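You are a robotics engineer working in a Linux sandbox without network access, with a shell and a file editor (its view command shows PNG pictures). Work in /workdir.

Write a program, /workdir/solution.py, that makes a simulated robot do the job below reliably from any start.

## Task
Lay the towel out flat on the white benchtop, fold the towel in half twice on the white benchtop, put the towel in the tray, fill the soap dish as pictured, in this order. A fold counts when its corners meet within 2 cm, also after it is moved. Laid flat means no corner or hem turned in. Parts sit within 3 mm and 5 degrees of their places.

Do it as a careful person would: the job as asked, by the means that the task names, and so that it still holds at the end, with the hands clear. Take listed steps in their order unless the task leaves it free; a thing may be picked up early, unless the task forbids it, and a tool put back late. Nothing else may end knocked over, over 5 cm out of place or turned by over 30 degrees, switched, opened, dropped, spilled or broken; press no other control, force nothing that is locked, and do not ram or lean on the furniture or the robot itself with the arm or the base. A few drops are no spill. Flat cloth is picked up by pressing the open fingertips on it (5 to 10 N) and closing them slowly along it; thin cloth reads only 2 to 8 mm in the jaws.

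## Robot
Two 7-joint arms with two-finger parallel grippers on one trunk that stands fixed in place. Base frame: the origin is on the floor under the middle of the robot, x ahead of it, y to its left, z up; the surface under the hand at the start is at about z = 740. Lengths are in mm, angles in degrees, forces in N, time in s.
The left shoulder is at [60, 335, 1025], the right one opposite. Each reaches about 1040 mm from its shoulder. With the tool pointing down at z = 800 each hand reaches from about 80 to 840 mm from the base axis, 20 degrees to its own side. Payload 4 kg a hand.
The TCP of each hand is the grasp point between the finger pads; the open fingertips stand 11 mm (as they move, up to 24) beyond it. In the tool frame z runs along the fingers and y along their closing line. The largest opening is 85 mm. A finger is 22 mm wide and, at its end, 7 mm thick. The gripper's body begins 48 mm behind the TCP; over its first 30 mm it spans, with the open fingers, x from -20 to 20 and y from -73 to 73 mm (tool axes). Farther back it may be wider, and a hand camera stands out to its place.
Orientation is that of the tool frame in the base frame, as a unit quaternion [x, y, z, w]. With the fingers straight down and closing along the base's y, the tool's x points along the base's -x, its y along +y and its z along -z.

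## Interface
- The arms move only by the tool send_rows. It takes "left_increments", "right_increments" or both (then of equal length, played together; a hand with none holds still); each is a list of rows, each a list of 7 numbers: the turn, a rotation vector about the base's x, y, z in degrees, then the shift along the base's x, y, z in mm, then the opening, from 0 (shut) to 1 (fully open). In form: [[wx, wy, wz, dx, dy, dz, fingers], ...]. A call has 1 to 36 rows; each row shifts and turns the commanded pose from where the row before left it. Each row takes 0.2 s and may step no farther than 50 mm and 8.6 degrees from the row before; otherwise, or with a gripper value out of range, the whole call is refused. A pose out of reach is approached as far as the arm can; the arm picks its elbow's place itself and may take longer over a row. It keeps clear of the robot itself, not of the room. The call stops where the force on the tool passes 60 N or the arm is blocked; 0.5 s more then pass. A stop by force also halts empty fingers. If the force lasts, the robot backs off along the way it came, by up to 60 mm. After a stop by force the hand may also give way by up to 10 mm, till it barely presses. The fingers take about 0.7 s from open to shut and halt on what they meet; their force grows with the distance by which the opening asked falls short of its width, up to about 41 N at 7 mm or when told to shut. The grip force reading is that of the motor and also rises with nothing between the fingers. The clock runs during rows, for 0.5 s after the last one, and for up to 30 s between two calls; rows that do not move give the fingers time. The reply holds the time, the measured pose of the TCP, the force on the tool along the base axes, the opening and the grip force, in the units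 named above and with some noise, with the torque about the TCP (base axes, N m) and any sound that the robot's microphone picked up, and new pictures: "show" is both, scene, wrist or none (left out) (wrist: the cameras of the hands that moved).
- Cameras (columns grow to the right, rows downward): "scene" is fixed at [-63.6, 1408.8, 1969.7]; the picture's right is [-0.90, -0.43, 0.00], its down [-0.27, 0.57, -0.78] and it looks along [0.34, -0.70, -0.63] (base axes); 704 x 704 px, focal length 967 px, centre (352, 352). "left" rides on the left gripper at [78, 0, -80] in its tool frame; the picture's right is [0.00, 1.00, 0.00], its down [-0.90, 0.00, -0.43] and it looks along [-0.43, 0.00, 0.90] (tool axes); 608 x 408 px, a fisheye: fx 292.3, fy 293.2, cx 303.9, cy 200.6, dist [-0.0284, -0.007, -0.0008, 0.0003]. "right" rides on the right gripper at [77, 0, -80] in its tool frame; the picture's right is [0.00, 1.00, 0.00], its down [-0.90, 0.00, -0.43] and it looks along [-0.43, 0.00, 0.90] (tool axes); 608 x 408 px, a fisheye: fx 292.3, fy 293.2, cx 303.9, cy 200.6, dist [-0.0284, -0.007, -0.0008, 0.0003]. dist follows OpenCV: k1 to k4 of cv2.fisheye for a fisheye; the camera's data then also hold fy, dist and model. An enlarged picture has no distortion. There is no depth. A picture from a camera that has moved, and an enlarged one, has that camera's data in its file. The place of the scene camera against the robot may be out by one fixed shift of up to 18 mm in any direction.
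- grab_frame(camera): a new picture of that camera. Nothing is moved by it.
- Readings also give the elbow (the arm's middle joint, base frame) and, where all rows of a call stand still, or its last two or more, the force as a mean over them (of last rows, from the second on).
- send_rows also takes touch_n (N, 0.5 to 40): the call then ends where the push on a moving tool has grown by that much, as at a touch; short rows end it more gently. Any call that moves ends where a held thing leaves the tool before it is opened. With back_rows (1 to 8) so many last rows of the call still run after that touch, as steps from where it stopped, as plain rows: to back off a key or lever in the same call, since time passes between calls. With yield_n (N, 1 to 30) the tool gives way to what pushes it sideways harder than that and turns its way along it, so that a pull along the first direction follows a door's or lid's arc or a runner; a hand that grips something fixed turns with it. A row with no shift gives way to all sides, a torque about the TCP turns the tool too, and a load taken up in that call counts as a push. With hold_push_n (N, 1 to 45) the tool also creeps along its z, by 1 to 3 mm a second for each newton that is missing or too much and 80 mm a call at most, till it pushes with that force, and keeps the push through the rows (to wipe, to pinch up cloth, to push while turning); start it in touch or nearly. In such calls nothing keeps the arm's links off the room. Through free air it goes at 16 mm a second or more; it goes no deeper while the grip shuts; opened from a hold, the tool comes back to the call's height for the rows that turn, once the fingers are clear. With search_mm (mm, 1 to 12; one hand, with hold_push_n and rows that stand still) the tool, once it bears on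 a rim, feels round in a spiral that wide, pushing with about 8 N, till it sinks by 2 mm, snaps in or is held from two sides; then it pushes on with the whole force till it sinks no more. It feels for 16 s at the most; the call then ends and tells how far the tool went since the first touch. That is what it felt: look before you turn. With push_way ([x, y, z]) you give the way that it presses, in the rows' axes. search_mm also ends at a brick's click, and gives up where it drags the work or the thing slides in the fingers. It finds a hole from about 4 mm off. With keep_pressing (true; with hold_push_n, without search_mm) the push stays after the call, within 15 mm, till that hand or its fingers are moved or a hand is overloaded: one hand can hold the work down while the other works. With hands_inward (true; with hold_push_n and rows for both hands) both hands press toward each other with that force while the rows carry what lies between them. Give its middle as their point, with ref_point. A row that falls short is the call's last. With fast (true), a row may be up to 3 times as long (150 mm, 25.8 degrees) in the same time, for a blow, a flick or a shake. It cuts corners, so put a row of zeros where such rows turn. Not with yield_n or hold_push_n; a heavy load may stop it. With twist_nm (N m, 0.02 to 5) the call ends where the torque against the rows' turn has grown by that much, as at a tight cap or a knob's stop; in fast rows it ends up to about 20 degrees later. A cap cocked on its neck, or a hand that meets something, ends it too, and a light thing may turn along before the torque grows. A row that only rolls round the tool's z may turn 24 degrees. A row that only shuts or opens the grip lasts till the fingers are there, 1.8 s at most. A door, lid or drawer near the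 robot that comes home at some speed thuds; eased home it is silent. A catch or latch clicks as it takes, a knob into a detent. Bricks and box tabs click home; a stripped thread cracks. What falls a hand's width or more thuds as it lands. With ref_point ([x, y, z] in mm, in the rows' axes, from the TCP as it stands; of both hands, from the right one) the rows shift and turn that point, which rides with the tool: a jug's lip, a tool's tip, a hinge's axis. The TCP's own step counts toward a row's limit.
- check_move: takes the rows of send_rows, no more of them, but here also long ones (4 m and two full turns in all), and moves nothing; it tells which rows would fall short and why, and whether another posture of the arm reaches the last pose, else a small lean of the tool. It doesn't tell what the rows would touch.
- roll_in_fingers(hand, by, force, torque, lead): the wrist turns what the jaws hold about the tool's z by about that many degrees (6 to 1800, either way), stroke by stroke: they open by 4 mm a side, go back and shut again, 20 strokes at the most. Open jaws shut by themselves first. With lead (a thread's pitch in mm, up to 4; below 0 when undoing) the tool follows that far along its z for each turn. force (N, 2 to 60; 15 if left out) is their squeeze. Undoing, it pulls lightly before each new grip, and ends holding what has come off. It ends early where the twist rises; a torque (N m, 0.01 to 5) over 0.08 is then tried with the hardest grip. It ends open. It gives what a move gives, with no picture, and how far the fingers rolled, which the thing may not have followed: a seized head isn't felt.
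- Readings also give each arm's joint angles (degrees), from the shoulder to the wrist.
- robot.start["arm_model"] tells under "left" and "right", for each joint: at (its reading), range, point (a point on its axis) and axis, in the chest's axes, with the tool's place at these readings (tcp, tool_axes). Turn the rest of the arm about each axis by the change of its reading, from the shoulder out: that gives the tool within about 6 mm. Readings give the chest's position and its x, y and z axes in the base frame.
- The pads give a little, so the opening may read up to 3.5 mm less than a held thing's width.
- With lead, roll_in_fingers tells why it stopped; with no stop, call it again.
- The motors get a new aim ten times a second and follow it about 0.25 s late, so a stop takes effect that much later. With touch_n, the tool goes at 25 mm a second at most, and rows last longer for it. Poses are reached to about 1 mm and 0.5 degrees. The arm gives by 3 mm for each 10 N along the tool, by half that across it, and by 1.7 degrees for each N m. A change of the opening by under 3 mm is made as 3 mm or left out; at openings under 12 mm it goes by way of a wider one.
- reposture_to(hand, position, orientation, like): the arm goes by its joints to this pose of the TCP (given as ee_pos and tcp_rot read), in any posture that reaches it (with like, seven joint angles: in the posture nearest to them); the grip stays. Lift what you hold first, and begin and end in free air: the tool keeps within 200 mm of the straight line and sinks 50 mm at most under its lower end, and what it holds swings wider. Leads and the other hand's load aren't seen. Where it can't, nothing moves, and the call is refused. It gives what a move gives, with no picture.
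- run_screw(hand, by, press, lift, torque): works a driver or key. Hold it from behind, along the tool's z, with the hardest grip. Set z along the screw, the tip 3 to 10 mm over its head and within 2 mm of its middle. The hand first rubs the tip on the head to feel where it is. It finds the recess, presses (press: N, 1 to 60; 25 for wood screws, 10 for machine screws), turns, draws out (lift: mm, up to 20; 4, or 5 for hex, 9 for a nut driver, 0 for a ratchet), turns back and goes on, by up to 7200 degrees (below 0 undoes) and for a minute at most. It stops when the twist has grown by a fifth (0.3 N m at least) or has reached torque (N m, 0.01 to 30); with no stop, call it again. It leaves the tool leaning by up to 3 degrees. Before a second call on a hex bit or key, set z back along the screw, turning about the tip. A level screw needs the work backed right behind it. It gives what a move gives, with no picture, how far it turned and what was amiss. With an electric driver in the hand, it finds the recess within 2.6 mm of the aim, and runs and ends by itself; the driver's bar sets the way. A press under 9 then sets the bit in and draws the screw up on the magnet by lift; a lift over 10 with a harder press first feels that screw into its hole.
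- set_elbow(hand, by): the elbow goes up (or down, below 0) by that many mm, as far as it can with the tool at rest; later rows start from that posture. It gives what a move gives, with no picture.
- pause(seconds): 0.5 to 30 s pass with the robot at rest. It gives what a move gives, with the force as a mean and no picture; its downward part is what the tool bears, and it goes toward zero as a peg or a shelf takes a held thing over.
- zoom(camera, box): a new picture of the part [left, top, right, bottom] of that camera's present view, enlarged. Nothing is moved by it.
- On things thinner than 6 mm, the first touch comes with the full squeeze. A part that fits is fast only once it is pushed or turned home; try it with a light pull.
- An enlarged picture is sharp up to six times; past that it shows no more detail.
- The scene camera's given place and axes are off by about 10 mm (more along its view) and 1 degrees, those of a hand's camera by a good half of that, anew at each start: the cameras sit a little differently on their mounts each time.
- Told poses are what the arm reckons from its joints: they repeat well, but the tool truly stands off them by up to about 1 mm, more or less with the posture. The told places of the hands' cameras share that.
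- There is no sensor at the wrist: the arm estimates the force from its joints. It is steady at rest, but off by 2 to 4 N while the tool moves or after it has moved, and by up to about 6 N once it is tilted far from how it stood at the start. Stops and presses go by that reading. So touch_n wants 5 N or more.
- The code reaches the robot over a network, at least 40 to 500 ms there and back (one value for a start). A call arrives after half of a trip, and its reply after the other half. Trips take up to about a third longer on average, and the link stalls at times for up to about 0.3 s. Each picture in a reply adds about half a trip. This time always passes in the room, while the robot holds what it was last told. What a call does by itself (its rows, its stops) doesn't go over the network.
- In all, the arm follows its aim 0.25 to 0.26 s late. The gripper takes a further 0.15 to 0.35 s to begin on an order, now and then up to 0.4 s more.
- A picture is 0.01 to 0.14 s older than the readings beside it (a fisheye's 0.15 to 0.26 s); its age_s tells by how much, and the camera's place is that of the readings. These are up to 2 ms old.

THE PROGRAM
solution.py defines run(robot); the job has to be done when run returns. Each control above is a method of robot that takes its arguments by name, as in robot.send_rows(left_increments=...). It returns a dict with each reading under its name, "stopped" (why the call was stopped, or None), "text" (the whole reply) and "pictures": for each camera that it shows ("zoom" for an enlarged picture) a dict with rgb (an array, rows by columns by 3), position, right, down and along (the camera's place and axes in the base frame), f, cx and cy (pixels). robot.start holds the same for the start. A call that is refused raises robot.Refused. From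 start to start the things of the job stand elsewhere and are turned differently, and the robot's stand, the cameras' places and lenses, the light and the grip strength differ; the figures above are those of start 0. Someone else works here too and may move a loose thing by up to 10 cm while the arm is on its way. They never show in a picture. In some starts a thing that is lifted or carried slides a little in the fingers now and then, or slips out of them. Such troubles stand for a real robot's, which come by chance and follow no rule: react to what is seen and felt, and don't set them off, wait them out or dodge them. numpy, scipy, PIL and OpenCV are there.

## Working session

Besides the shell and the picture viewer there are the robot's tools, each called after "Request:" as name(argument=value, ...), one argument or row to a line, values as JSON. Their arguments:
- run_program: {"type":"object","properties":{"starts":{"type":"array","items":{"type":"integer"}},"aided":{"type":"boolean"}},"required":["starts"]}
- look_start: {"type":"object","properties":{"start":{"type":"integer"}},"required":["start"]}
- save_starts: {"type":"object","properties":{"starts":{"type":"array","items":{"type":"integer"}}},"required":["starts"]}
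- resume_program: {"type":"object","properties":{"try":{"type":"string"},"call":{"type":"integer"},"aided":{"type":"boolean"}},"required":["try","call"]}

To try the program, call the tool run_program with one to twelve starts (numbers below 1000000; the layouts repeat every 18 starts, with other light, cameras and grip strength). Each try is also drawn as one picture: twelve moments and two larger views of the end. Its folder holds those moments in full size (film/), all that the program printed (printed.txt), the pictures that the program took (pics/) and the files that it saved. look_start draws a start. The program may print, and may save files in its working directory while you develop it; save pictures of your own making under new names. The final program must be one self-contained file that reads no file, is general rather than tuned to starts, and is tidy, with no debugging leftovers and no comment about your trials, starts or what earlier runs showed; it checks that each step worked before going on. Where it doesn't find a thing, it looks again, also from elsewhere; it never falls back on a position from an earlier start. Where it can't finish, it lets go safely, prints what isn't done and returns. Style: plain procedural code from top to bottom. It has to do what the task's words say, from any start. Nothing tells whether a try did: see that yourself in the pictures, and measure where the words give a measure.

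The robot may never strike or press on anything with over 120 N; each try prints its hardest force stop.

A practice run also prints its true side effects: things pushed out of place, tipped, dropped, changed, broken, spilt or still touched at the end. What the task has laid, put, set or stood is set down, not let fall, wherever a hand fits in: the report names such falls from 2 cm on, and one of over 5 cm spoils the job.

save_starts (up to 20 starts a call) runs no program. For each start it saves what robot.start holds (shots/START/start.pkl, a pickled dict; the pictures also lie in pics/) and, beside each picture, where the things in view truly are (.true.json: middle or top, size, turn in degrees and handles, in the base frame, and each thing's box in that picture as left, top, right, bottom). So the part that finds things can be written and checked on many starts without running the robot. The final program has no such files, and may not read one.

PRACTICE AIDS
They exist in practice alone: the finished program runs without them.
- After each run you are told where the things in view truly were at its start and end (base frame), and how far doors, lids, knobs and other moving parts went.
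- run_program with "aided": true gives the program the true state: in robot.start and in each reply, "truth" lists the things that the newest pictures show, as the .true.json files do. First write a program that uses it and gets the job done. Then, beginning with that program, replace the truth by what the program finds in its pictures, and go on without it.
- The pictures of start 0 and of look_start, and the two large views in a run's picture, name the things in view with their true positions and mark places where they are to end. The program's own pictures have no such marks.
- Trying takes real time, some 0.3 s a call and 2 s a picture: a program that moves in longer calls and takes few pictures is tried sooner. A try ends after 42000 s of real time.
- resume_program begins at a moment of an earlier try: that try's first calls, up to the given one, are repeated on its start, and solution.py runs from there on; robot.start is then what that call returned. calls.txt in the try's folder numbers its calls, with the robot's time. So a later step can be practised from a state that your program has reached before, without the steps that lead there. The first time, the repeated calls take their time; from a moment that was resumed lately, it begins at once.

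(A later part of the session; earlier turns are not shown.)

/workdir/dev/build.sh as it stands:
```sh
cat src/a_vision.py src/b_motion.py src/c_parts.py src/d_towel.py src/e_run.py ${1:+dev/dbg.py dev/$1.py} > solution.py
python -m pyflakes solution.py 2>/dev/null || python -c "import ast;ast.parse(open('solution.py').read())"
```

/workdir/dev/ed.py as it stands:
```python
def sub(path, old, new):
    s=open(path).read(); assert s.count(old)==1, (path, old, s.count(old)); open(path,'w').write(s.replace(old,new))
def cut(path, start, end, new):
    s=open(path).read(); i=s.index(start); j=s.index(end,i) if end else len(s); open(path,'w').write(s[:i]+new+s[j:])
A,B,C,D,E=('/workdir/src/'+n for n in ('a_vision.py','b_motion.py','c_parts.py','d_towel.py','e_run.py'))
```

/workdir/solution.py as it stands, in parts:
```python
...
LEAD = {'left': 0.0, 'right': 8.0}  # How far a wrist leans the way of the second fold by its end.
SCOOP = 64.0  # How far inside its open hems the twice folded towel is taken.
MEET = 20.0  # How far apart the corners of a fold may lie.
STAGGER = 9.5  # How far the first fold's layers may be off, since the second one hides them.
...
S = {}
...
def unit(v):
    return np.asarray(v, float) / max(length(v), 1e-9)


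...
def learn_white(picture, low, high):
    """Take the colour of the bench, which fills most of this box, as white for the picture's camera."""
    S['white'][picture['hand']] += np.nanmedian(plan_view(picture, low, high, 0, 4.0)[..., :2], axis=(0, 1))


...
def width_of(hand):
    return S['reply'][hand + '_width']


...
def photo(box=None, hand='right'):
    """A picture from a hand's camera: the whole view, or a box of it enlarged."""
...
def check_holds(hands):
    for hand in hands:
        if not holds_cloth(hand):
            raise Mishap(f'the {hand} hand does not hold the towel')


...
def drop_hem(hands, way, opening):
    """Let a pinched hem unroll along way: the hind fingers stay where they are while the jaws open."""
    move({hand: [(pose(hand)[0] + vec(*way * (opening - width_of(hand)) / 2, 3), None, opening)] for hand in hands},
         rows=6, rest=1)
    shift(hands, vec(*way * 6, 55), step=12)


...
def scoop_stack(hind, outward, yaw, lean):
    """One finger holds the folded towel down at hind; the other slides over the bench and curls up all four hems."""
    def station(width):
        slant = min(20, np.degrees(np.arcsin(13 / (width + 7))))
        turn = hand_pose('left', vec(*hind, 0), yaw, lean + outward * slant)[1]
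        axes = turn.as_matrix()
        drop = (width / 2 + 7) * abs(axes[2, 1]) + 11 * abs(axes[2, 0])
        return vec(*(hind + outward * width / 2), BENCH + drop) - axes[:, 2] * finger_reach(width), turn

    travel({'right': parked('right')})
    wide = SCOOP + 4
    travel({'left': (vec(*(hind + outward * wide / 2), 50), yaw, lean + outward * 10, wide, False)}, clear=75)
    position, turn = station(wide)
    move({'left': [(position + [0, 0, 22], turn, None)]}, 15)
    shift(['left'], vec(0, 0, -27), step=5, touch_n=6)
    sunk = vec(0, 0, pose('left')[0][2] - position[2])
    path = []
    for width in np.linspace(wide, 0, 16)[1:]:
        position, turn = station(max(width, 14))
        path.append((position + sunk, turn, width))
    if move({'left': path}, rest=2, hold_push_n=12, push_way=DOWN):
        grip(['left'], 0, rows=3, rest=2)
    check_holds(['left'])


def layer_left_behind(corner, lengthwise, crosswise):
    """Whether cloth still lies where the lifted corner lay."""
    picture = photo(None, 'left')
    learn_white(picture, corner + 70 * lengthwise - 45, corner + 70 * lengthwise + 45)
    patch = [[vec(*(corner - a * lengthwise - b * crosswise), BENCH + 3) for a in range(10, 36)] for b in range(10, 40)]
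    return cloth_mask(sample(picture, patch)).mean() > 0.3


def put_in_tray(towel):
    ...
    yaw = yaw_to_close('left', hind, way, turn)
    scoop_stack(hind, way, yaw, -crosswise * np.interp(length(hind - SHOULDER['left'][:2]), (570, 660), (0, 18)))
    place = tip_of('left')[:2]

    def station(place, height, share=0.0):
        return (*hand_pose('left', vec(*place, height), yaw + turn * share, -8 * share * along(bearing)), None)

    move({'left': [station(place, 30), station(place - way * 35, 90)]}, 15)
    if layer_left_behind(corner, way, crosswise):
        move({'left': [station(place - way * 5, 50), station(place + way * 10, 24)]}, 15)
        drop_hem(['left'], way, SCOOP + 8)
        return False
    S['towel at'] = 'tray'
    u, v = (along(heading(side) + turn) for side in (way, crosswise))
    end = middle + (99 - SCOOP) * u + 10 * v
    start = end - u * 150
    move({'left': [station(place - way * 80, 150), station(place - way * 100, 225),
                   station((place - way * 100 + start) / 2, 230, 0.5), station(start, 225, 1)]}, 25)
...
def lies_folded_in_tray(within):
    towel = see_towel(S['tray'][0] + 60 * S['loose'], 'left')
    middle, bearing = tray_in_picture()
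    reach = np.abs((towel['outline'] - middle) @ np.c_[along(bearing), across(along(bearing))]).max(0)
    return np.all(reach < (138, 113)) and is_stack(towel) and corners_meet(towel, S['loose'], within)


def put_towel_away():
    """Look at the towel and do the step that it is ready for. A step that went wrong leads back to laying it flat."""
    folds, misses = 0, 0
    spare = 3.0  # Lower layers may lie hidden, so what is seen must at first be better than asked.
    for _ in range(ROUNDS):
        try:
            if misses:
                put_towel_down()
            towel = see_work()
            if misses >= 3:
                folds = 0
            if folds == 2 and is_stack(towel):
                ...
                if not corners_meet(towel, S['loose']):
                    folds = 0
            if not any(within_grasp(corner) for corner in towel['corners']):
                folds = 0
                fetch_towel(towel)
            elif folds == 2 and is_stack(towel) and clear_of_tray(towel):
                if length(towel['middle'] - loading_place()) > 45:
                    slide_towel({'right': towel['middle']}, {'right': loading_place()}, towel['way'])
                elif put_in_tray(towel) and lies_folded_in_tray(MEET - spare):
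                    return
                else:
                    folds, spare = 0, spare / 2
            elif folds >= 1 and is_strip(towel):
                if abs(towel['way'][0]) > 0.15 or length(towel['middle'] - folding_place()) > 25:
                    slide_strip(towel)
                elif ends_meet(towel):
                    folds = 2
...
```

```bash
cd /workdir; cat dev/exp3.py; cat dev/y3.py; cat dev/story.py | head -60; for s in 36 37 38 39 40 41 42 43 44 45 46 47; do tail -1 runs/052_start$s/calls.txt | cut -c1-100; done
```

```text
import glob,re,sys,numpy as np,collections
R=collections.defaultdict(list)
sp=lambda q:max(np.linalg.norm(a[:2]-b[:2]) for a in q for b in q)
for f in sorted(glob.glob('runs/%s*/log.txt'%sys.argv[1])):
    L=[l for l in open(f).read().split('\n') if ' EXP ' in l]; order=None; n=0
    for i,l in enumerate(L):
        if 'EXP scooped' not in l: continue
        try:
            C=lambda l:np.array(eval(re.search(r'(\(\(.*?\)\))',l).group(1)),float)
            p=C(L[i-1]); q=C(L[i+5])
        except Exception as e: print(f,'cut'); continue
        if order is None: order=np.argsort(p[:,2])
        d=int(l.split()[4]); w=[float(l.split()[-1])]+[float(L[i+k].split()[-1]) for k in (1,2,3,4)]
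        u=C(L[i+3]); tip=eval(L[i+3].split()[-2]); z=u[order,2]-740-tip[2]
        rel=lambda c:(c[order,:2]-c[order[1],:2])*[1,-1]
        dl=(rel(q)-rel(p))
        print(f[9:16],n,d,'w',w,'z',z.round(),'before',rel(p)[[0,2,3]].round().astype(int).tolist(),'delta',dl[[0,2,3]].round().astype(int).tolist(),'%.0f->%.0f'%(sp(p),sp(q)))
        R[d].append(np.r_[dl[[0,2,3]].ravel(),z[0],w[2],n]); n+=1
for d in sorted(R):
    a=np.array(R[d]); print(d,len(a),'median',np.median(a,0).round(1),'sd',a.std(0).round(1))
for n in ['fold_lengthwise', 'fold_across', 'slide_towel', 'fetch_towel']: spy(n, 2)
_un, _cm, _lp = untangle, corners_meet, loading_place
def untangle(*a):
    if S['reply']['clock'] > 480: raise GiveUp('time')
    _un(*a)
def corners_meet(*a): return True
def ends_meet(t): return True
def loading_place(): return _lp() - (0, 50)
def fit_part(n): pass
def put_dish_back(): pass
def true_now(tag):
    pic = photo(None, 'left'); T = TRUTH['towel']
    log('EXP', tag, SCOOP, T['own_corners'], tip_of('left'), width_of('left')); return pic
def put_in_tray(towel):
    global SCOOP
    k = int(ID[0][1:]); depths = [[76, 70, 76, 64], [70, 76, 64, 76], [76, 64, 70, 76]][k % 3] + [48]
    for i, SCOOP in enumerate(depths):
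        if i: towel = see_towel(corner_toward(towel, S['loose'])[0])
        log('EXP before', SCOOP, TRUTH['towel']['own_corners'], towel['size'])
        if not is_stack(towel) and i < 4: continue
        corner, way, crosswise = corner_toward(towel, S['loose'])
        hind = corner - SCOOP * way - 68 * crosswise
        yaw = yaw_to_close('left', hind, way, 90 * (1 if k % 2 else -1))
        scoop_stack(hind, way, yaw, -crosswise * np.interp(length(hind - SHOULDER['left'][:2]), (570, 660), (0, 18)))
        log('EXP scooped', SCOOP, width_of('left'))
        place = tip_of('left')[:2]
        def station(place, height, share=0.0): return (*hand_pose('left', vec(*place, height), yaw, -8 * share * way), None)
        move({'left': [station(place, 30), station(place - way * 35, 90)]}, 15); true_now('up1')
        move({'left': [station(place - way * 80, 150)]}, 25); pic = true_now('up2')
        pickle.dump(dict(pic=pic, corner=corner, way=way, crosswise=crosswise, depth=SCOOP, truth=TRUTH['towel'], tip=tip_of('left')), open('lift%d.pkl' % i, 'wb'))
        end = hind + 20 * vec(0, 0) if i < 4 else hind
        end = end + (loading_place() - towel['middle'])
        move({'left': [station(place - way * 100, 225), station(place - way * 100 + (30, 0), 230, .5), station(end - way * 150, 225, 1)]}, 25); true_now('up3')
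        move({'left': [station(end - way * back, height + 6, 1) for back, height in laying_curve(206 - SCOOP, 8, 19)]}, 20)
        log('EXP laid', SCOOP, width_of('left'))
        drop_hem(['left'], way, SCOOP + 8)
    see_towel(corner_toward(towel, S['loose'])[0]); log('EXP before', 0, TRUTH['towel']['own_corners'], towel['size'])
    raise GiveUp('done')
real_run = run
def run(robot):
    ID[0] = 's%d' % layout(robot)
    try: real_run(Spy(robot))
    except Exception: log(traceback.format_exc()); raise
import sys,re,glob,numpy as np
for run in sys.argv[1:]:
  for d in sorted(glob.glob('runs/%s*'%run)):
    out=[]; last=''
    for l in open(d+'/log.txt'):
        m=re.search(r'VIEW (\d+) size \((\S+),(\S+)\) gap (\S+) true (\(\(.*?\)\)) (\S+)',l)
        if m:
            C=np.array(eval(m.group(5))); o='v%s'%m.group(1)
            if last in('fold_lengthwise','fold_across','put_in_tray','slide_towel'):
                o+='[%sx%s f%s '%m.group(2,3,4); D=np.linalg.norm(C[:,None,:2]-C[None,:,:2],axis=2)
                if last=='fold_lengthwise' or (last=='slide_towel' and D.max()>300):
                    P=[sorted(p,key=lambda c:-c[2]) for p in (sorted(C,key=lambda c:-c[1])[:2],sorted(C,key=lambda c:-c[1])[2:])]
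                    o+=' '.join('%d,%d,z%d'%(*(p[0]-p[1])[:2],p[0][2]-740) for p in P)+']'
                else:
                    Z=C[np.argsort(-C[:,2])]; o+='MAX%d '%D.max()+' '.join('%d,%d,z%d'%(*(c-Z[3])[:2],c[2]-740) for c in Z[:3])+']'
            else: o+='(%s)'%m.group(6)
            out.append(o); last=''; continue
        m=re.search(r'#\d+ > (\w+)',l)
        if m:
            n=m.group(1)
            if n in('fold_lengthwise','fold_across','put_in_tray','slide_towel'): last=n
            s={'untangle':'U','spread':'S','fold_lengthwise':'\n   F1','fold_across':'F2','put_in_tray':'TRAY','slide_towel':'slide','insert_part':'i','move_part':'m','draw_back':'BACK','fetch_towel':'FETCH'}.get(n)
            if s: out.append(s)
        m=re.search(r'!! (\w+) \w+\(.(.*?).\)',l)
        if m: out.append('!!'+m.group(2).replace('the ','').replace('hand did not get there: ','')[:42]+';')
        if 'sits_in_dish' in l and 'False' in l: out.append('NOTSEEN')
    print(d[5:],' '.join(out))
293 704.4 s send_rows
286 540.9 s send_rows
305 555.6 s send_rows
300 539.9 s send_rows
902 2387.4 s send_rows
270 504.5 s send_rows
351 834.3 s send_rows
321 581.1 s send_rows
305 529.5 s send_rows
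823 2152.4 s send_rows
1068 2475.3 s send_rows
584 1213.2 s send_rows
```

```bash
cd /workdir; cat dev/stage.py; cat dev/lifts.py; python dev/stage.py 052 2>&1 | cut -c1-1500 | head -40; python dev/exp3.py 055 | cut -c1-200
```

```text
import sys,re,glob,numpy as np
np.set_printoptions(suppress=True,precision=0,linewidth=220)
def corners(l): return np.array(eval(re.search(r'(\(\(.*?\)\))',l.split('true')[-1]).group(1)),float)
def f(v): return '(%3.0f,%3.0f)'%tuple(v)
def spread(C): return max(np.linalg.norm(a[:2]-b[:2]) for a in C for b in C)
for run in sys.argv[1:]:
  for d in sorted(glob.glob('runs/%s*'%run)):
    L=open(d+'/log.txt').read().split('\n'); ids=None
    for i,l in enumerate(L):
        nxt=lambda: next((x for x in L[i:] if 'VIEW' in x and 'true ((' in x),None)
        prv=lambda: corners([x for x in L[:i] if 'VIEW' in x][-1])
        if '> fold_lengthwise' in l:
            C=prv(); o=np.argsort(C[:,0]); (T1,T0),(B1,B0)=sorted(o[:2],key=lambda k:-C[k,1]),sorted(o[2:],key=lambda k:-C[k,1]); ids=(B0,T0,T1,B1)
            if not nxt(): continue
            A=corners(nxt()); w=(A[B1]-A[B0])[:2]; w/=np.linalg.norm(w); M=np.array([[w[1],-w[0]],-w])
            print(d[5:],'hems near %.0f far %.0f'%(np.linalg.norm(C[T1]-C[T0]),np.linalg.norm(C[B1]-C[B0])),'F1 (x,-y) T1-B1',f(M@(A[T1]-A[B1])[:2]),'T0-B0',f(M@(A[T0]-A[B0])[:2]))
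        if ids and '> fold_across' in l and nxt():
            A=prv(); w=(A[B1]-A[B0])[:2]; w/=np.linalg.norm(w); M=np.array([[w[1],-w[0]],-w]); pre='T1-B1'+f(M@(A[T1]-A[B1])[:2])+' T0-B0'+f(M@(A[T0]-A[B0])[:2])
            A=corners(nxt()); print('     F2 from',pre,'-> B0,T1,B1 - T0',*[f(M@(A[k]-A[T0])[:2]) for k in (B0,T1,B1)],'spread %.0f'%spread(A))
        if ids and '> put_in_tray' in l:
            j=next((k for k in range(i,len(L)) if 'lies_folded' in L[k] or 'layer_left_behind () -> True' in L[k]),None)
            if j is None or 'layer' in L[j]: continue
            way=np.array(eval(re.search(r'way:(\(.*?\))',l).group(1))); way*=-np.sign(way[1]); M=np.array([[-way[1],way[0]],way]); A=prv()
            print('         before tray',*[f(M@(A[k]-A[T0])[:2]) for k in (B0,T1,B1)],'spread %.0f'%spread(A),end=' ')
            import pickle; j=max(k for k in range(j) if 'VIEW' in L[k])+1; v=int(re.search(r'VIEW (\d+)',L[j-1]).group(1)); est=[x for x in L[j:j+3] if 'SPREAD' in x]; b=np.radians(pickle.load(open(d+'/v%02d.pkl'%v,'rb'))['tray'][1]); way=np.array([np.cos(b),np.sin(b)]); M=np.array([[-way[1],way[0]],way]); A=corners(L[j-1])
            print(' in tray',*[f(M@(A[k]-A[T0])[:2]) for k in (B0,T1,B1)],'spread %.0f'%spread(A),'est',est[0].split()[-1] if est else '')
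import sys,glob,cv2,numpy as np,os
ims=[];ims2=[]
for d in sorted(sum([glob.glob('runs/%s_start*'%r) for r in sys.argv[1:]],[])):
    fs=sorted(glob.glob(d+'/pics/*_left.png'),key=lambda f:int(f.split('/')[-1].split('_')[0]))[1:]
    for f in fs:
        n=int(f.split('/')[-1].split('_')[0]); z=d+'/pics/%03d_zoom.png'%(n+1)
        if os.path.exists(z):
            im=cv2.imread(z); h=im.shape[0]; im=cv2.resize(im[int(.35*h):,int(.15*h):int(.8*h)],(300,300),interpolation=cv2.INTER_AREA); L=ims2
        else:
            im=cv2.imread(f)[40:,120:488]; im=cv2.resize(im,(300,300),interpolation=cv2.INTER_AREA); L=ims
        im=(255*(im/255.)**.75).astype(np.uint8)
        cv2.putText(im,'%s %d'%(d[5:].replace('start',''),n),(4,18),0,.55,(255,0,0),2); L.append(im)
for L,o in ((ims,'m'),(ims2,'m2')):
    while len(L)%6: L.append(np.zeros_like(L[0]))
    cv2.imwrite('view/%s.png'%o,np.vstack([np.hstack(L[i:i+6]) for i in range(0,len(L),6)])); print(len(L))
Traceback (most recent call last):
  File "/workdir/dev/stage.py", line 8, in <module>
    L=open(d+'/log.txt').read().split('\n'); ids=None
      ~~~~^^^^^^^^^^^^^^
FileNotFoundError: [Errno 2] No such file or directory: 'runs/052_start36/log.txt'
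start18 0 76 w [14.0, 12.8, 12.8, 12.8, 12.8] z [12. 17. 20. 45.] before [[-3, -1], [-6, 13], [-11, 1]] delta [[7, -8], [6, -10], [13, -10]] 14->13
start18 1 70 w [16.4, 14.8, 14.8, 14.8, 14.8] z [13. 18. 24. 45.] before [[4, -9], [0, 3], [2, -9]] delta [[3, -7], [0, -3], [5, -9]] 13->19
start18 2 76 w [15.9, 14.8, 14.8, 14.8, 14.8] z [15. 13. 24. 49.] before [[7, -16], [0, 0], [7, -18]] delta [[5, 1], [2, -3], [5, -6]] 19->27
start18 3 64 w [14.4, 13.2, 13.2, 12.8, 12.8] z [13. 15. 29. 33.] before [[12, -15], [2, -3], [12, -24]] delta [[2, 1], [0, 0], [2, -5]] 27->32
start18 4 48 w [9.6, 8.4, 8.4, 8.4, 8.4] z [ 9. 18. 36. 14.] before [[14, -14], [2, -3], [14, -29]] delta [[-4, 0], [0, 1], [0, 1]] 32->31
start19 0 70 w [14.8, 14.1, 14.1, 13.7, 13.7] z [-30.   1.  14.  46.] before [[-2, 1], [-1, 1], [-4, -4]] delta [[2, 4], [8, -5], [12, -2]] 6->14
start19 1 76 w [16.7, 16.0, 16.0, 15.6, 15.6] z [-20.  -5.   5.  30.] before [[0, 5], [7, -4], [8, -6]] delta [[-1, 3], [2, 0], [2, 0]] 14->18
start19 2 64 w [15.6, 14.8, 14.8, 14.4, 14.4] z [-3.  0. 15. 28.] before [[-1, 8], [9, -4], [10, -6]] delta [[5, -4], [2, -8], [3, -13]] 18->25
start19 3 76 w [16.0, 14.8, 14.4, 14.4, 14.4] z [-1.  4. 16. 25.] before [[4, 4], [11, -12], [13, -19]] delta [[9, -5], [-3, -5], [-1, -11]] 25->32
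start19 4 48 w [12.3, 10.8, 10.4, 10.4, 10.4] z [-12.  -1.  10.  10.] before [[13, -1], [8, -17], [12, -30]] delta [[-75, -10], [9, -3], [8, 0]] 32->84
start20 0 76 w [18.8, 15.2, 15.2, 15.2, 15.2] z [ 1. 16. 25. 35.] before [[1, -3], [-7, 3], [-4, -5]] delta [[13, -10], [7, -9], [7, -7]] 10->19
start20 1 64 w [14.4, 12.8, 12.8, 12.8, 12.8] z [ 8. 11. 26. 45.] before [[14, -13], [0, -6], [3, -12]] delta [[2, -2], [0, 1], [0, 0]] 19->22
start20 2 70 w [17.2, 12.8, 12.8, 12.4, 12.4] z [ 5.  4. 19. 54.] before [[16, -15], [0, -5], [3, -12]] delta [[3, -2], [0, 0], [1, 2]] 22->25
start20 3 76 w [15.9, 14.8, 14.8, 14.4, 14.4] z [17. 15. 32. 59.] before [[19, -17], [0, -5], [4, -10]] delta [[4, 3], [2, -1], [2, -1]] 25->27
start20 4 48 w [10.4, 9.2, 9.2, 8.8, 9.2] z [-171.   16.   33.   30.] before [[23, -14], [2, -6], [6, -11]] delta [[-87, -85], [2, 0], [6, -2]] 27->118
start24 0 76 w [19.4, 17.6, 17.6, 17.3, 17.3] z [-2. 15. 23. 31.] before [[-1, 2], [-2, 2], [1, -4]] delta [[8, -1], [7, -15], [8, -13]] 7->19
start24 1 70 w [15.5, 13.3, 13.3, 13.3, 13.3] z [ 7. 17. 27. 44.] before [[7, 1], [5, -13], [9, -17]] delta [[13, -5], [4, 0], [3, -2]] 19->22
start24 2 76 w [15.5, 13.3, 13.3, 13.3, 13.3] z [ 5. 22. 54. 53.] before [[20, -4], [9, -13], [12, -19]] delta [[-24, 7], [-7, -4], [-5, -5]] 22->29
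start24 3 64 w [13.7, 11.9, 11.9, 11.9, 11.9] z [ 6. 34. 35. 28.] before [[-4, 3], [2, -17], [7, -24]] delta [[19, -3], [-2, -8], [-2, -13]] 29->38
start24 4 48 w [14.8, 13.3, 13.3, 13.0, 13.0] z [ 9. 19. 11.  4.] before [[15, 0], [0, -25], [5, -37]] delta [[-3, 2], [-3, -2], [-1, -6]] 38->46
start27 0 76 w [16.8, 14.8, 14.8, 14.4, 14.4] z [-3. 23. 28. 45.] before [[-3, 2], [-4, 6], [-4, -6]] delta [[1, -6], [7, -10], [11, -16]] 12->23
start27 1 70 w [14.8, 14.0, 14.0, 13.6, 13.6] z [ 5. 24. 32. 41.] before [[-2, -4], [3, -4], [7, -22]] delta [[5, 0], [-4, -1], [-3, -1]] 23->23
start27 2 76 w [17.6, 16.8, 16.8, 16.8, 16.8] z [ 3. 15. 29. 46.] before [[3, -4], [-1, -5], [4, -23]] delta [[5, -3], [-1, -6], [1, -8]] 23->31
start27 3 64 w [16.4, 14.4, 14.4, 14.4, 14.4] z [13. 23. 51. 33.] before [[8, -7], [-2, -11], [5, -31]] delta [[-4, 1], [0, -5], [3, -7]] 31->39
start27 4 48 w [14.0, 12.0, 12.0, 12.0, 11.6] z [18. 36. 32. 14.] before [[4, -6], [-2, -16], [8, -38]] delta [[-5, 3], [0, -5], [4, -5]] 39->45
start29 0 76 w [15.2, 13.3, 13.3, 12.9, 12.9] z [-7. 18. 28. 38.] before [[3, -3], [-3, 7], [-5, 1]] delta [[7, -8], [9, -12], [12, -11]] 12->15
start29 1 64 w [16.0, 13.7, 13.7, 13.3, 13.3] z [ 6.  5. 19. 50.] before [[10, -11], [6, -5], [7, -10]] delta [[5, -1], [1, 1], [1, 2]] 15->19
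start29 2 70 w [17.5, 12.5, 12.5, 12.5, 12.5] z [ 7.  5. 21. 54.] before [[15, -12], [7, -4], [8, -8]] delta [[4, 2], [2, 1], [3, 2]] 19->21
start29 3 76 w [16.3, 15.6, 15.6, 15.6, 15.6] z [14. 12. 28. 45.] before [[19, -10], [9, -3], [11, -6]] delta [[3, 1], [2, 0], [3, 0]] 21->24
start29 4 48 w [9.9, 8.7, 8.7, 8.7, 8.7] z [ 5. 16. 36. 32.] before [[22, -9], [11, -3], [14, -6]] delta [[6, -3], [0, 1], [1, 0]] 24->30
start33 0 76 w [19.7, 16.0, 16.0, 14.3, 14.3] z [-2.  8. 19. 27.] before [[-6, 6], [-7, 3], [-12, 3]] delta [[13, -8], [7, -12], [12, -14]] 12->11
start33 1 70 w [16.7, 14.3, 14.3, 13.9, 13.9] z [ 8. 16. 50. 47.] before [[7, -2], [0, -9], [0, -11]] delta [[11, -1], [0, 1], [3, -1]] 11->19
start33 2 76 w [18.0, 16.0, 15.6, 15.6, 15.6] z [10. 20. 41. 55.] before [[18, -3], [0, -8], [3, -12]] delta [[0, 1], [-6, -3], [-3, -9]] 19->26
start33 3 64 w [14.3, 13.6, 13.6, 13.3, 13.3] z [13. 17. 39. 32.] before [[18, -2], [-6, -11], [0, -21]] delta [[1, -1], [-9, -4], [-6, -7]] 26->36
start33 4 48 w [8.2, 7.1, 7.1, 6.8, 7.1] z [-206.   17.   15.   13.] before [[19, -3], [-15, -15], [-6, -28]] delta [[-139, -114], [-4, 9], [-6, 15]] 36->168
start41 0 76 w [18.9, 17.2, 17.2, 16.8, 16.8] z [ 4. 21. 26. 39.] before [[-5, 5], [-6, 0], [-7, 1]] delta [[13, -22], [7, -6], [8, -7]] 7->19
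start41 1 64 w [18.9, 15.6, 15.6, 15.2, 15.2] z [-1.  7. 32. 49.] before [[8, -17], [1, -6], [1, -6]] delta [[2, 0], [1, -2], [1, -4]] 19->20
start41 2 70 w [19.2, 16.8, 16.8, 16.8, 16.4] z [-1. 12. 32. 50.] before [[10, -17], [2, -8], [2, -10]] delta [[5, 0], [4, -3], [3, -3]] 20->23
start41 3 76 w [16.4, 14.8, 14.4, 14.4, 14.4] z [ 4.  7. 34. 53.] before [[15, -17], [6, -11], [5, -13]] delta [[8, 1], [4, -8], [6, -11]] 23->28
start41 4 48 w [10.8, 9.6, 9.6, 9.6, 9.6] z [ 3. 10. 21. 21.] before [[23, -16], [10, -19], [11, -24]] delta [[3, -2], [-2, 0], [-3, -3]] 28->32
start42 0 76 w [16.0, 14.4, 14.4, 14.4, 14.4] z [ 5. 11. 17. 30.] before [[-5, -1], [-14, 11], [-9, -1]] delta [[7, -13], [5, -10], [2, -3]] 18->19
start42 1 70 w [17.6, 16.4, 16.0, 16.0, 16.0] z [ 5.  7. 19. 40.] before [[2, -14], [-9, 1], [-7, -4]] delta [[5, -2], [6, -4], [7, -6]] 19->17
start42 2 76 w [18.5, 17.2, 17.2, 17.2, 16.8] z [ 6.  8. 20. 39.] before [[7, -16], [-3, -3], [0, -10]] delta [[1, 1], [2, -1], [3, 0]] 17->17
start42 3 64 w [21.2, 14.4, 14.4, 13.7, 13.7] z [ 6.  8. 21. 43.] before [[8, -15], [-1, -4], [3, -10]] delta [[2, 0], [-1, 2], [-1, 3]] 17->18
start42 4 48 w [13.7, 10.0, 10.0, 9.6, 9.6] z [-5. 15. 34. 33.] before [[10, -15], [-2, -2], [2, -7]] delta [[2, -4], [3, 1], [1, 0]] 18->22
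start44 0 76 w [15.7, 14.3, 14.3, 14.0, 14.0] z [-8. 24. 24. 55.] before [[-11, 4], [-8, 9], [-5, -3]] delta [[14, -6], [-1, -5], [1, -5]] 12->13
start44 1 64 w [13.5, 12.7, 12.7, 12.7, 12.7] z [15. 23. 35. 48.] before [[3, -2], [-9, 4], [-4, -8]] delta [[-1, -7], [-3, -6], [-3, -9]] 13->18
start44 2 70 w [14.3, 13.2, 13.2, 13.2, 13.2] z [ 1. 15. 21. 50.] before [[2, -9], [-12, -2], [-7, -17]] delta [[4, -4], [-2, 1], [0, -2]] 18->23
start44 3 76 w [15.9, 14.3, 14.3, 14.0, 14.0] z [ 6. 12. 23. 56.] before [[6, -13], [-14, -1], [-7, -19]] delta [[-1, 0], [-2, -2], [1, -5]] 23->25
start44 4 48 w [11.1, 10.0, 10.0, 10.0, 10.0] z [ 1. 16. 40. 21.] before [[5, -13], [-16, -3], [-6, -24]] delta [[-8, 1], [2, 0], [4, 0]] 25->24
start46 0 70 w [14.7, 13.1, 13.1, 13.1, 13.1] z [-4. 18. 24. 48.] before [[-3, 1], [-10, 2], [-1, -7]] delta [[10, -5], [1, -5], [3, -7]] 13->16
start46 1 76 w [16.3, 14.7, 14.7, 14.7, 14.7] z [ 7. 18. 26. 50.] before [[7, -4], [-9, -3], [2, -14]] delta [[2, 2], [-4, -1], [-1, -11]] 16->25
start46 2 64 w [13.1, 12.0, 12.0, 12.0, 12.0] z [13. 20. 47. 32.] before [[9, -2], [-13, -4], [1, -25]] delta [[2, -2], [0, -4], [-3, -1]] 25->26
start46 3 48 w [9.7, 8.7, 8.7, 8.5, 8.5] z [12. 19. 32. 19.] before [[11, -4], [-13, -8], [-2, -26]] delta [[12, -11], [1, -4], [1, -6]] 26->35
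48 11 median [-4.  -3.   0.   0.   1.   0.   3.   9.6  4. ] sd [47.4 38.1  3.3  3.5  3.8  5.5 75.2  1.6  0.3]
64 11 median [ 2.  -1.   0.  -4.   0.  -5.   8.  13.6  2. ] sd [5.5 2.3 2.9 3.5 2.7 5.3 5.7 1.1 0.9]
70 11 median [ 5. -2.  1. -1.  3. -2.  5. 14.  1.] sd [ 3.5  3.1  3.4  2.3  3.7  3.3 10.9  1.3  0.7]
76 21 median [ 5.  -1.   2.  -5.   3.  -7.   4.  14.8  1. ] sd [7.9 6.5 4.6 4.4 5.  4.7 8.4 1.3 1.2]
```

```bash
cd /workdir; for s in 36 40 42 45 46 47; do echo "== $s"; python - <<EOF
import glob,os
d='runs/052_start$s'
fs=sorted(glob.glob(d+'/pics/*_left.png'),key=lambda f:int(f.split('/')[-1].split('_')[0]))[1:]
print([(int(f.split('/')[-1].split('_')[0]),'tray' if os.path.exists(d+'/pics/%03d_zoom.png'%(int(f.split('/')[-1].split('_')[0])+1)) else 'lift') for f in fs], len(glob.glob(d+'/pics/*.png')))
EOF
done; ls runs/052_start40; head -5 runs/052_start40/calls.txt; python dev/mont.py runs/052_start40 0 400 12 150 2>&1 | tail -2; cat dev/mont.py
```

```text
== 36
[(231, 'lift'), (238, 'tray')] 98
== 40
[(346, 'lift'), (352, 'tray'), (643, 'lift'), (649, 'tray'), (882, 'lift'), (888, 'tray')] 224
== 42
[(293, 'lift'), (300, 'tray')] 106
== 45
[(235, 'lift'), (241, 'tray'), (401, 'lift'), (407, 'tray'), (608, 'lift'), (614, 'tray'), (788, 'lift'), (794, 'tray')] 219
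== 46
[(223, 'lift'), (397, 'lift'), (403, 'tray'), (558, 'lift'), (740, 'lift'), (1031, 'lift')] 244
== 47
[(534, 'lift'), (540, 'tray')] 160
calls.txt
film
film.png
pics
printed.txt
solution.py
1 5.9 s reposture_to
2 13.5 s reposture_to
3 16.0 s send_rows
4 16.4 s grab_frame
5 19.4 s send_rows
48
# python dev/mont.py RUNDIR t0 t1 cols size  : zoom pictures that hold the towel
import sys,glob,json,cv2,numpy as np
d,t0,t1,cols,size=sys.argv[1],float(sys.argv[2]),float(sys.argv[3]),int(sys.argv[4]),int(sys.argv[5])
T={int(l.split()[0]):float(l.split()[1]) for l in open(d+'/calls.txt')}
ims=[]
for f in sorted(glob.glob(d+'/pics/*_zoom.png')+glob.glob(d+'/pics/*_left.png'),key=lambda f:int(f.split('/')[-1].split('_')[0])):
    n=int(f.split('/')[-1].split('_')[0]); t=n
    if not t0<=t<=t1: continue
    im=cv2.imread(f); a=im.astype(float)+10; m=(np.log(a[...,2]/a[...,1])>.25)&(np.log(a[...,1]/a[...,0])<.36*np.log(a[...,2]/a[...,1])+.1)
    if m.mean()<.02: continue
    im=cv2.resize(im,(size,size),interpolation=cv2.INTER_AREA); cv2.putText(im,'%d'%n,(4,18),0,.55,(255,0,0),2); ims.append(im)
while len(ims)%cols: ims.append(np.zeros_like(ims[0]))
cv2.imwrite('view/m.png',np.vstack([np.hstack(ims[i:i+cols]) for i in range(0,len(ims),cols)])); print(len(ims))
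```

```bash
cd /workdir; python - <<'EOF'
exec(open('dev/ed.py').read())
sub(A,"SCOOP = 64.0  # How far inside its open hems the twice folded towel is taken.\n",
 "SCOOP = 68.0  # How far inside its open hems the twice folded towel is taken.\nFOUR_LAYERS = 10.4  # The least that the jaws read with all four layers between them.\n")
cut(D,"def layer_left_behind(","def put_in_tray(","")
sub(D,'''def put_in_tray(towel):
    """Take the towel by the middle of its open hems and draw it into the tray. Tells whether it was taken there."""''',
'''def put_in_tray(towel, thinnest):
    """Take the towel by the middle of its open hems and draw it into the tray.

    Tells whether the jaws, reading thinnest or more, held all its layers until it lay there.
    """''')
sub(D,"    if layer_left_behind(corner, way, crosswise):\n","    thickness = width_of('left')\n    if thickness < thinnest:\n")
sub(D,"""    check_holds(['left'])
    drop_hem(['left'], u, SCOOP + 8)
    S['loose'] = unit(u + v)
    return True
""","""    lost = thickness - width_of('left')
    drop_hem(['left'], u, SCOOP + 8)
    S['loose'] = unit(u + v)
    return lost < 2.2
""")
sub(D,"elif put_in_tray(towel) and lies_folded_in_tray(MEET - spare):","elif put_in_tray(towel, FOUR_LAYERS + spare / 2) and lies_folded_in_tray(MEET - spare):")
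sub(D,"so what is seen must at first be better than asked.","so what is seen and felt must at first be better than asked.")
EOF
sh dev/build.sh; awk 'length>120' solution.py; grep -n "truth\|open(\|pickle\|learn_white" solution.py; python - <<'EOF'
import ast,re
s=open('/workdir/solution.py').read(); t=ast.parse(s)
for n in t.body:
    if isinstance(n,ast.FunctionDef) and len(re.findall(r'\b%s\b'%n.name,s))<2: print('unused',n.name)
EOF
sed -n '/^def put_in_tray/,/^def is_neat/p' solution.py; sed -n '/^def learn_white/,/^def /p' solution.py; sed -n '/^def cloth_mask/,/^def /p' solution.py; grep -n "white" solution.py
```

```text
124:def learn_white(picture, low, high):
582:        learn_white(picture, (450, -400), (750, 400))
def put_in_tray(towel, thinnest):
    """Take the towel by the middle of its open hems and draw it into the tray.

    Tells whether the jaws, reading thinnest or more, held all its layers until it lay there.
    """
    corner, way, crosswise = corner_toward(towel, S['loose'])
    see_tray()
    middle, bearing = S['tray']
    turn = wrap(bearing - heading(way))
    hind = corner - SCOOP * way - 68 * crosswise
    yaw = yaw_to_close('left', hind, way, turn)
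    scoop_stack(hind, way, yaw, -crosswise * np.interp(length(hind - SHOULDER['left'][:2]), (570, 660), (0, 18)))
    place = tip_of('left')[:2]

    def station(place, height, share=0.0):
        return (*hand_pose('left', vec(*place, height), yaw + turn * share, -8 * share * along(bearing)), None)

    move({'left': [station(place, 30), station(place - way * 35, 90)]}, 15)
    thickness = width_of('left')
    if thickness < thinnest:
        move({'left': [station(place - way * 5, 50), station(place + way * 10, 24)]}, 15)
        drop_hem(['left'], way, SCOOP + 8)
        return False
    S['towel at'] = 'tray'
    u, v = (along(heading(side) + turn) for side in (way, crosswise))
    end = middle + (99 - SCOOP) * u + 10 * v
    start = end - u * 150
    move({'left': [station(place - way * 80, 150), station(place - way * 100, 225),
                   station((place - way * 100 + start) / 2, 230, 0.5), station(start, 225, 1)]}, 25)
    check_holds(['left'])
    move({'left': [station(end - u * back, height + 12, 1) for back, height in laying_curve(206 - SCOOP, 8, 19)]}, 20)
    lost = thickness - width_of('left')
    drop_hem(['left'], u, SCOOP + 8)
    S['loose'] = unit(u + v)
    return lost < 2.2


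def is_neat(towel, shortest, longest, stagger):
def learn_white(picture, low, high):
    """Take the colour of the bench, which fills most of this box, as white for the picture's camera."""
    S['white'][picture['hand']] += np.nanmedian(plan_view(picture, low, high, 0, 4.0)[..., :2], axis=(0, 1))


def slopes(view, blur):
def cloth_mask(view):
    return (view[..., 0] > 0.21) & (view[..., 1] < 0.36 * view[..., 0] + 0.02) & (view[..., 1] > -0.08)


def wood_mask(view):
114:    white = S['white'][picture['hand']]
115:    return np.stack([red - green - white[0], green - blue - white[1], green], -1).astype(np.float32)
124:def learn_white(picture, low, high):
125:    """Take the colour of the bench, which fills most of this box, as white for the picture's camera."""
126:    S['white'][picture['hand']] += np.nanmedian(plan_view(picture, low, high, 0, 4.0)[..., :2], axis=(0, 1))
582:        learn_white(picture, (450, -400), (750, 400))
1520:              'mount': {hand: np.zeros(6) for hand in HANDS}, 'white': {hand: np.zeros(2) for hand in HANDS},
```

```bash
cd /workdir; python - <<'EOF'
exec(open('dev/ed.py').read())
sub(D,"""        return False
    S['towel at'] = 'tray'
""","""        return False
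    learn_white(photo(None, 'left'), corner + 70 * way - 45, corner + 70 * way + 45)
    S['towel at'] = 'tray'
""")
EOF
sh dev/build.sh; awk 'length>120' solution.py; python -c "
import importlib.util as u
s=u.spec_from_file_location('s','solution.py'); m=u.module_from_spec(s); s.loader.exec_module(m); print('ok')"; diff dev/clean_052.py solution.py; cp solution.py dev/clean_056.py
```

```text
ok
19a20,21
> SCOOP = 68.0  # How far inside its open hems the twice folded towel is taken.
> FOUR_LAYERS = 10.4  # The least that the jaws read with all four layers between them.
1362,1363c1364,1366
<     travel({'left': (vec(*(hind + outward * 34), 50), yaw, lean + outward * 10, 68, False)}, clear=75)
<     position, turn = station(68)
---
>     wide = SCOOP + 4
>     travel({'left': (vec(*(hind + outward * wide / 2), 50), yaw, lean + outward * 10, wide, False)}, clear=75)
>     position, turn = station(wide)
1368c1371
<     for width in np.linspace(68, 0, 15)[1:]:
---
>     for width in np.linspace(wide, 0, 16)[1:]:
1376,1381c1379,1380
< def layer_left_behind(corner, lengthwise, crosswise):
<     """Whether cloth still lies where the lifted corner lay."""
<     picture = photo(None, 'left')
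<     learn_white(picture, corner + 70 * lengthwise - 45, corner + 70 * lengthwise + 45)
<     patch = [[vec(*(corner - a * lengthwise - b * crosswise), BENCH + 3) for a in range(10, 36)] for b in range(10, 40)]
<     return cloth_mask(sample(picture, patch)).mean() > 0.3
---
> def put_in_tray(towel, thinnest):
>     """Take the towel by the middle of its open hems and draw it into the tray.
1383,1385c1382,1383
< 
< def put_in_tray(towel):
<     """Take the towel by the middle of its open hems and draw it into the tray. Tells whether it was taken there."""
---
>     Tells whether the jaws, reading thinnest or more, held all its layers until it lay there.
>     """
1390c1388
<     hind = corner - 64 * way - 68 * crosswise
---
>     hind = corner - SCOOP * way - 68 * crosswise
1399c1397,1398
<     if layer_left_behind(corner, way, crosswise):
---
>     thickness = width_of('left')
>     if thickness < thinnest:
1401c1400
<         drop_hem(['left'], way, 72)
---
>         drop_hem(['left'], way, SCOOP + 8)
1402a1402
>     learn_white(photo(None, 'left'), corner + 70 * way - 45, corner + 70 * way + 45)
1405c1405
<     end = middle + 35 * u + 10 * v
---
>     end = middle + (99 - SCOOP) * u + 10 * v
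1410,1412c1410,1412
<     move({'left': [station(end - u * back, height + 12, 1) for back, height in laying_curve(142, 8, 19)]}, 20)
<     check_holds(['left'])
<     drop_hem(['left'], u, 72)
---
>     move({'left': [station(end - u * back, height + 12, 1) for back, height in laying_curve(206 - SCOOP, 8, 19)]}, 20)
>     lost = thickness - width_of('left')
>     drop_hem(['left'], u, SCOOP + 8)
1414c1414
<     return True
---
>     return lost < 2.2
1446c1446
<     spare = 3.0  # Lower layers may lie hidden, so what is seen must at first be better than asked.
---
>     spare = 3.0  # Lower layers may lie hidden, so what is seen and felt must at first be better than asked.
1464c1464
<                 elif put_in_tray(towel) and lies_folded_in_tray(MEET - spare):
---
>                 elif put_in_tray(towel, FOUR_LAYERS + spare / 2) and lies_folded_in_tray(MEET - spare):
```

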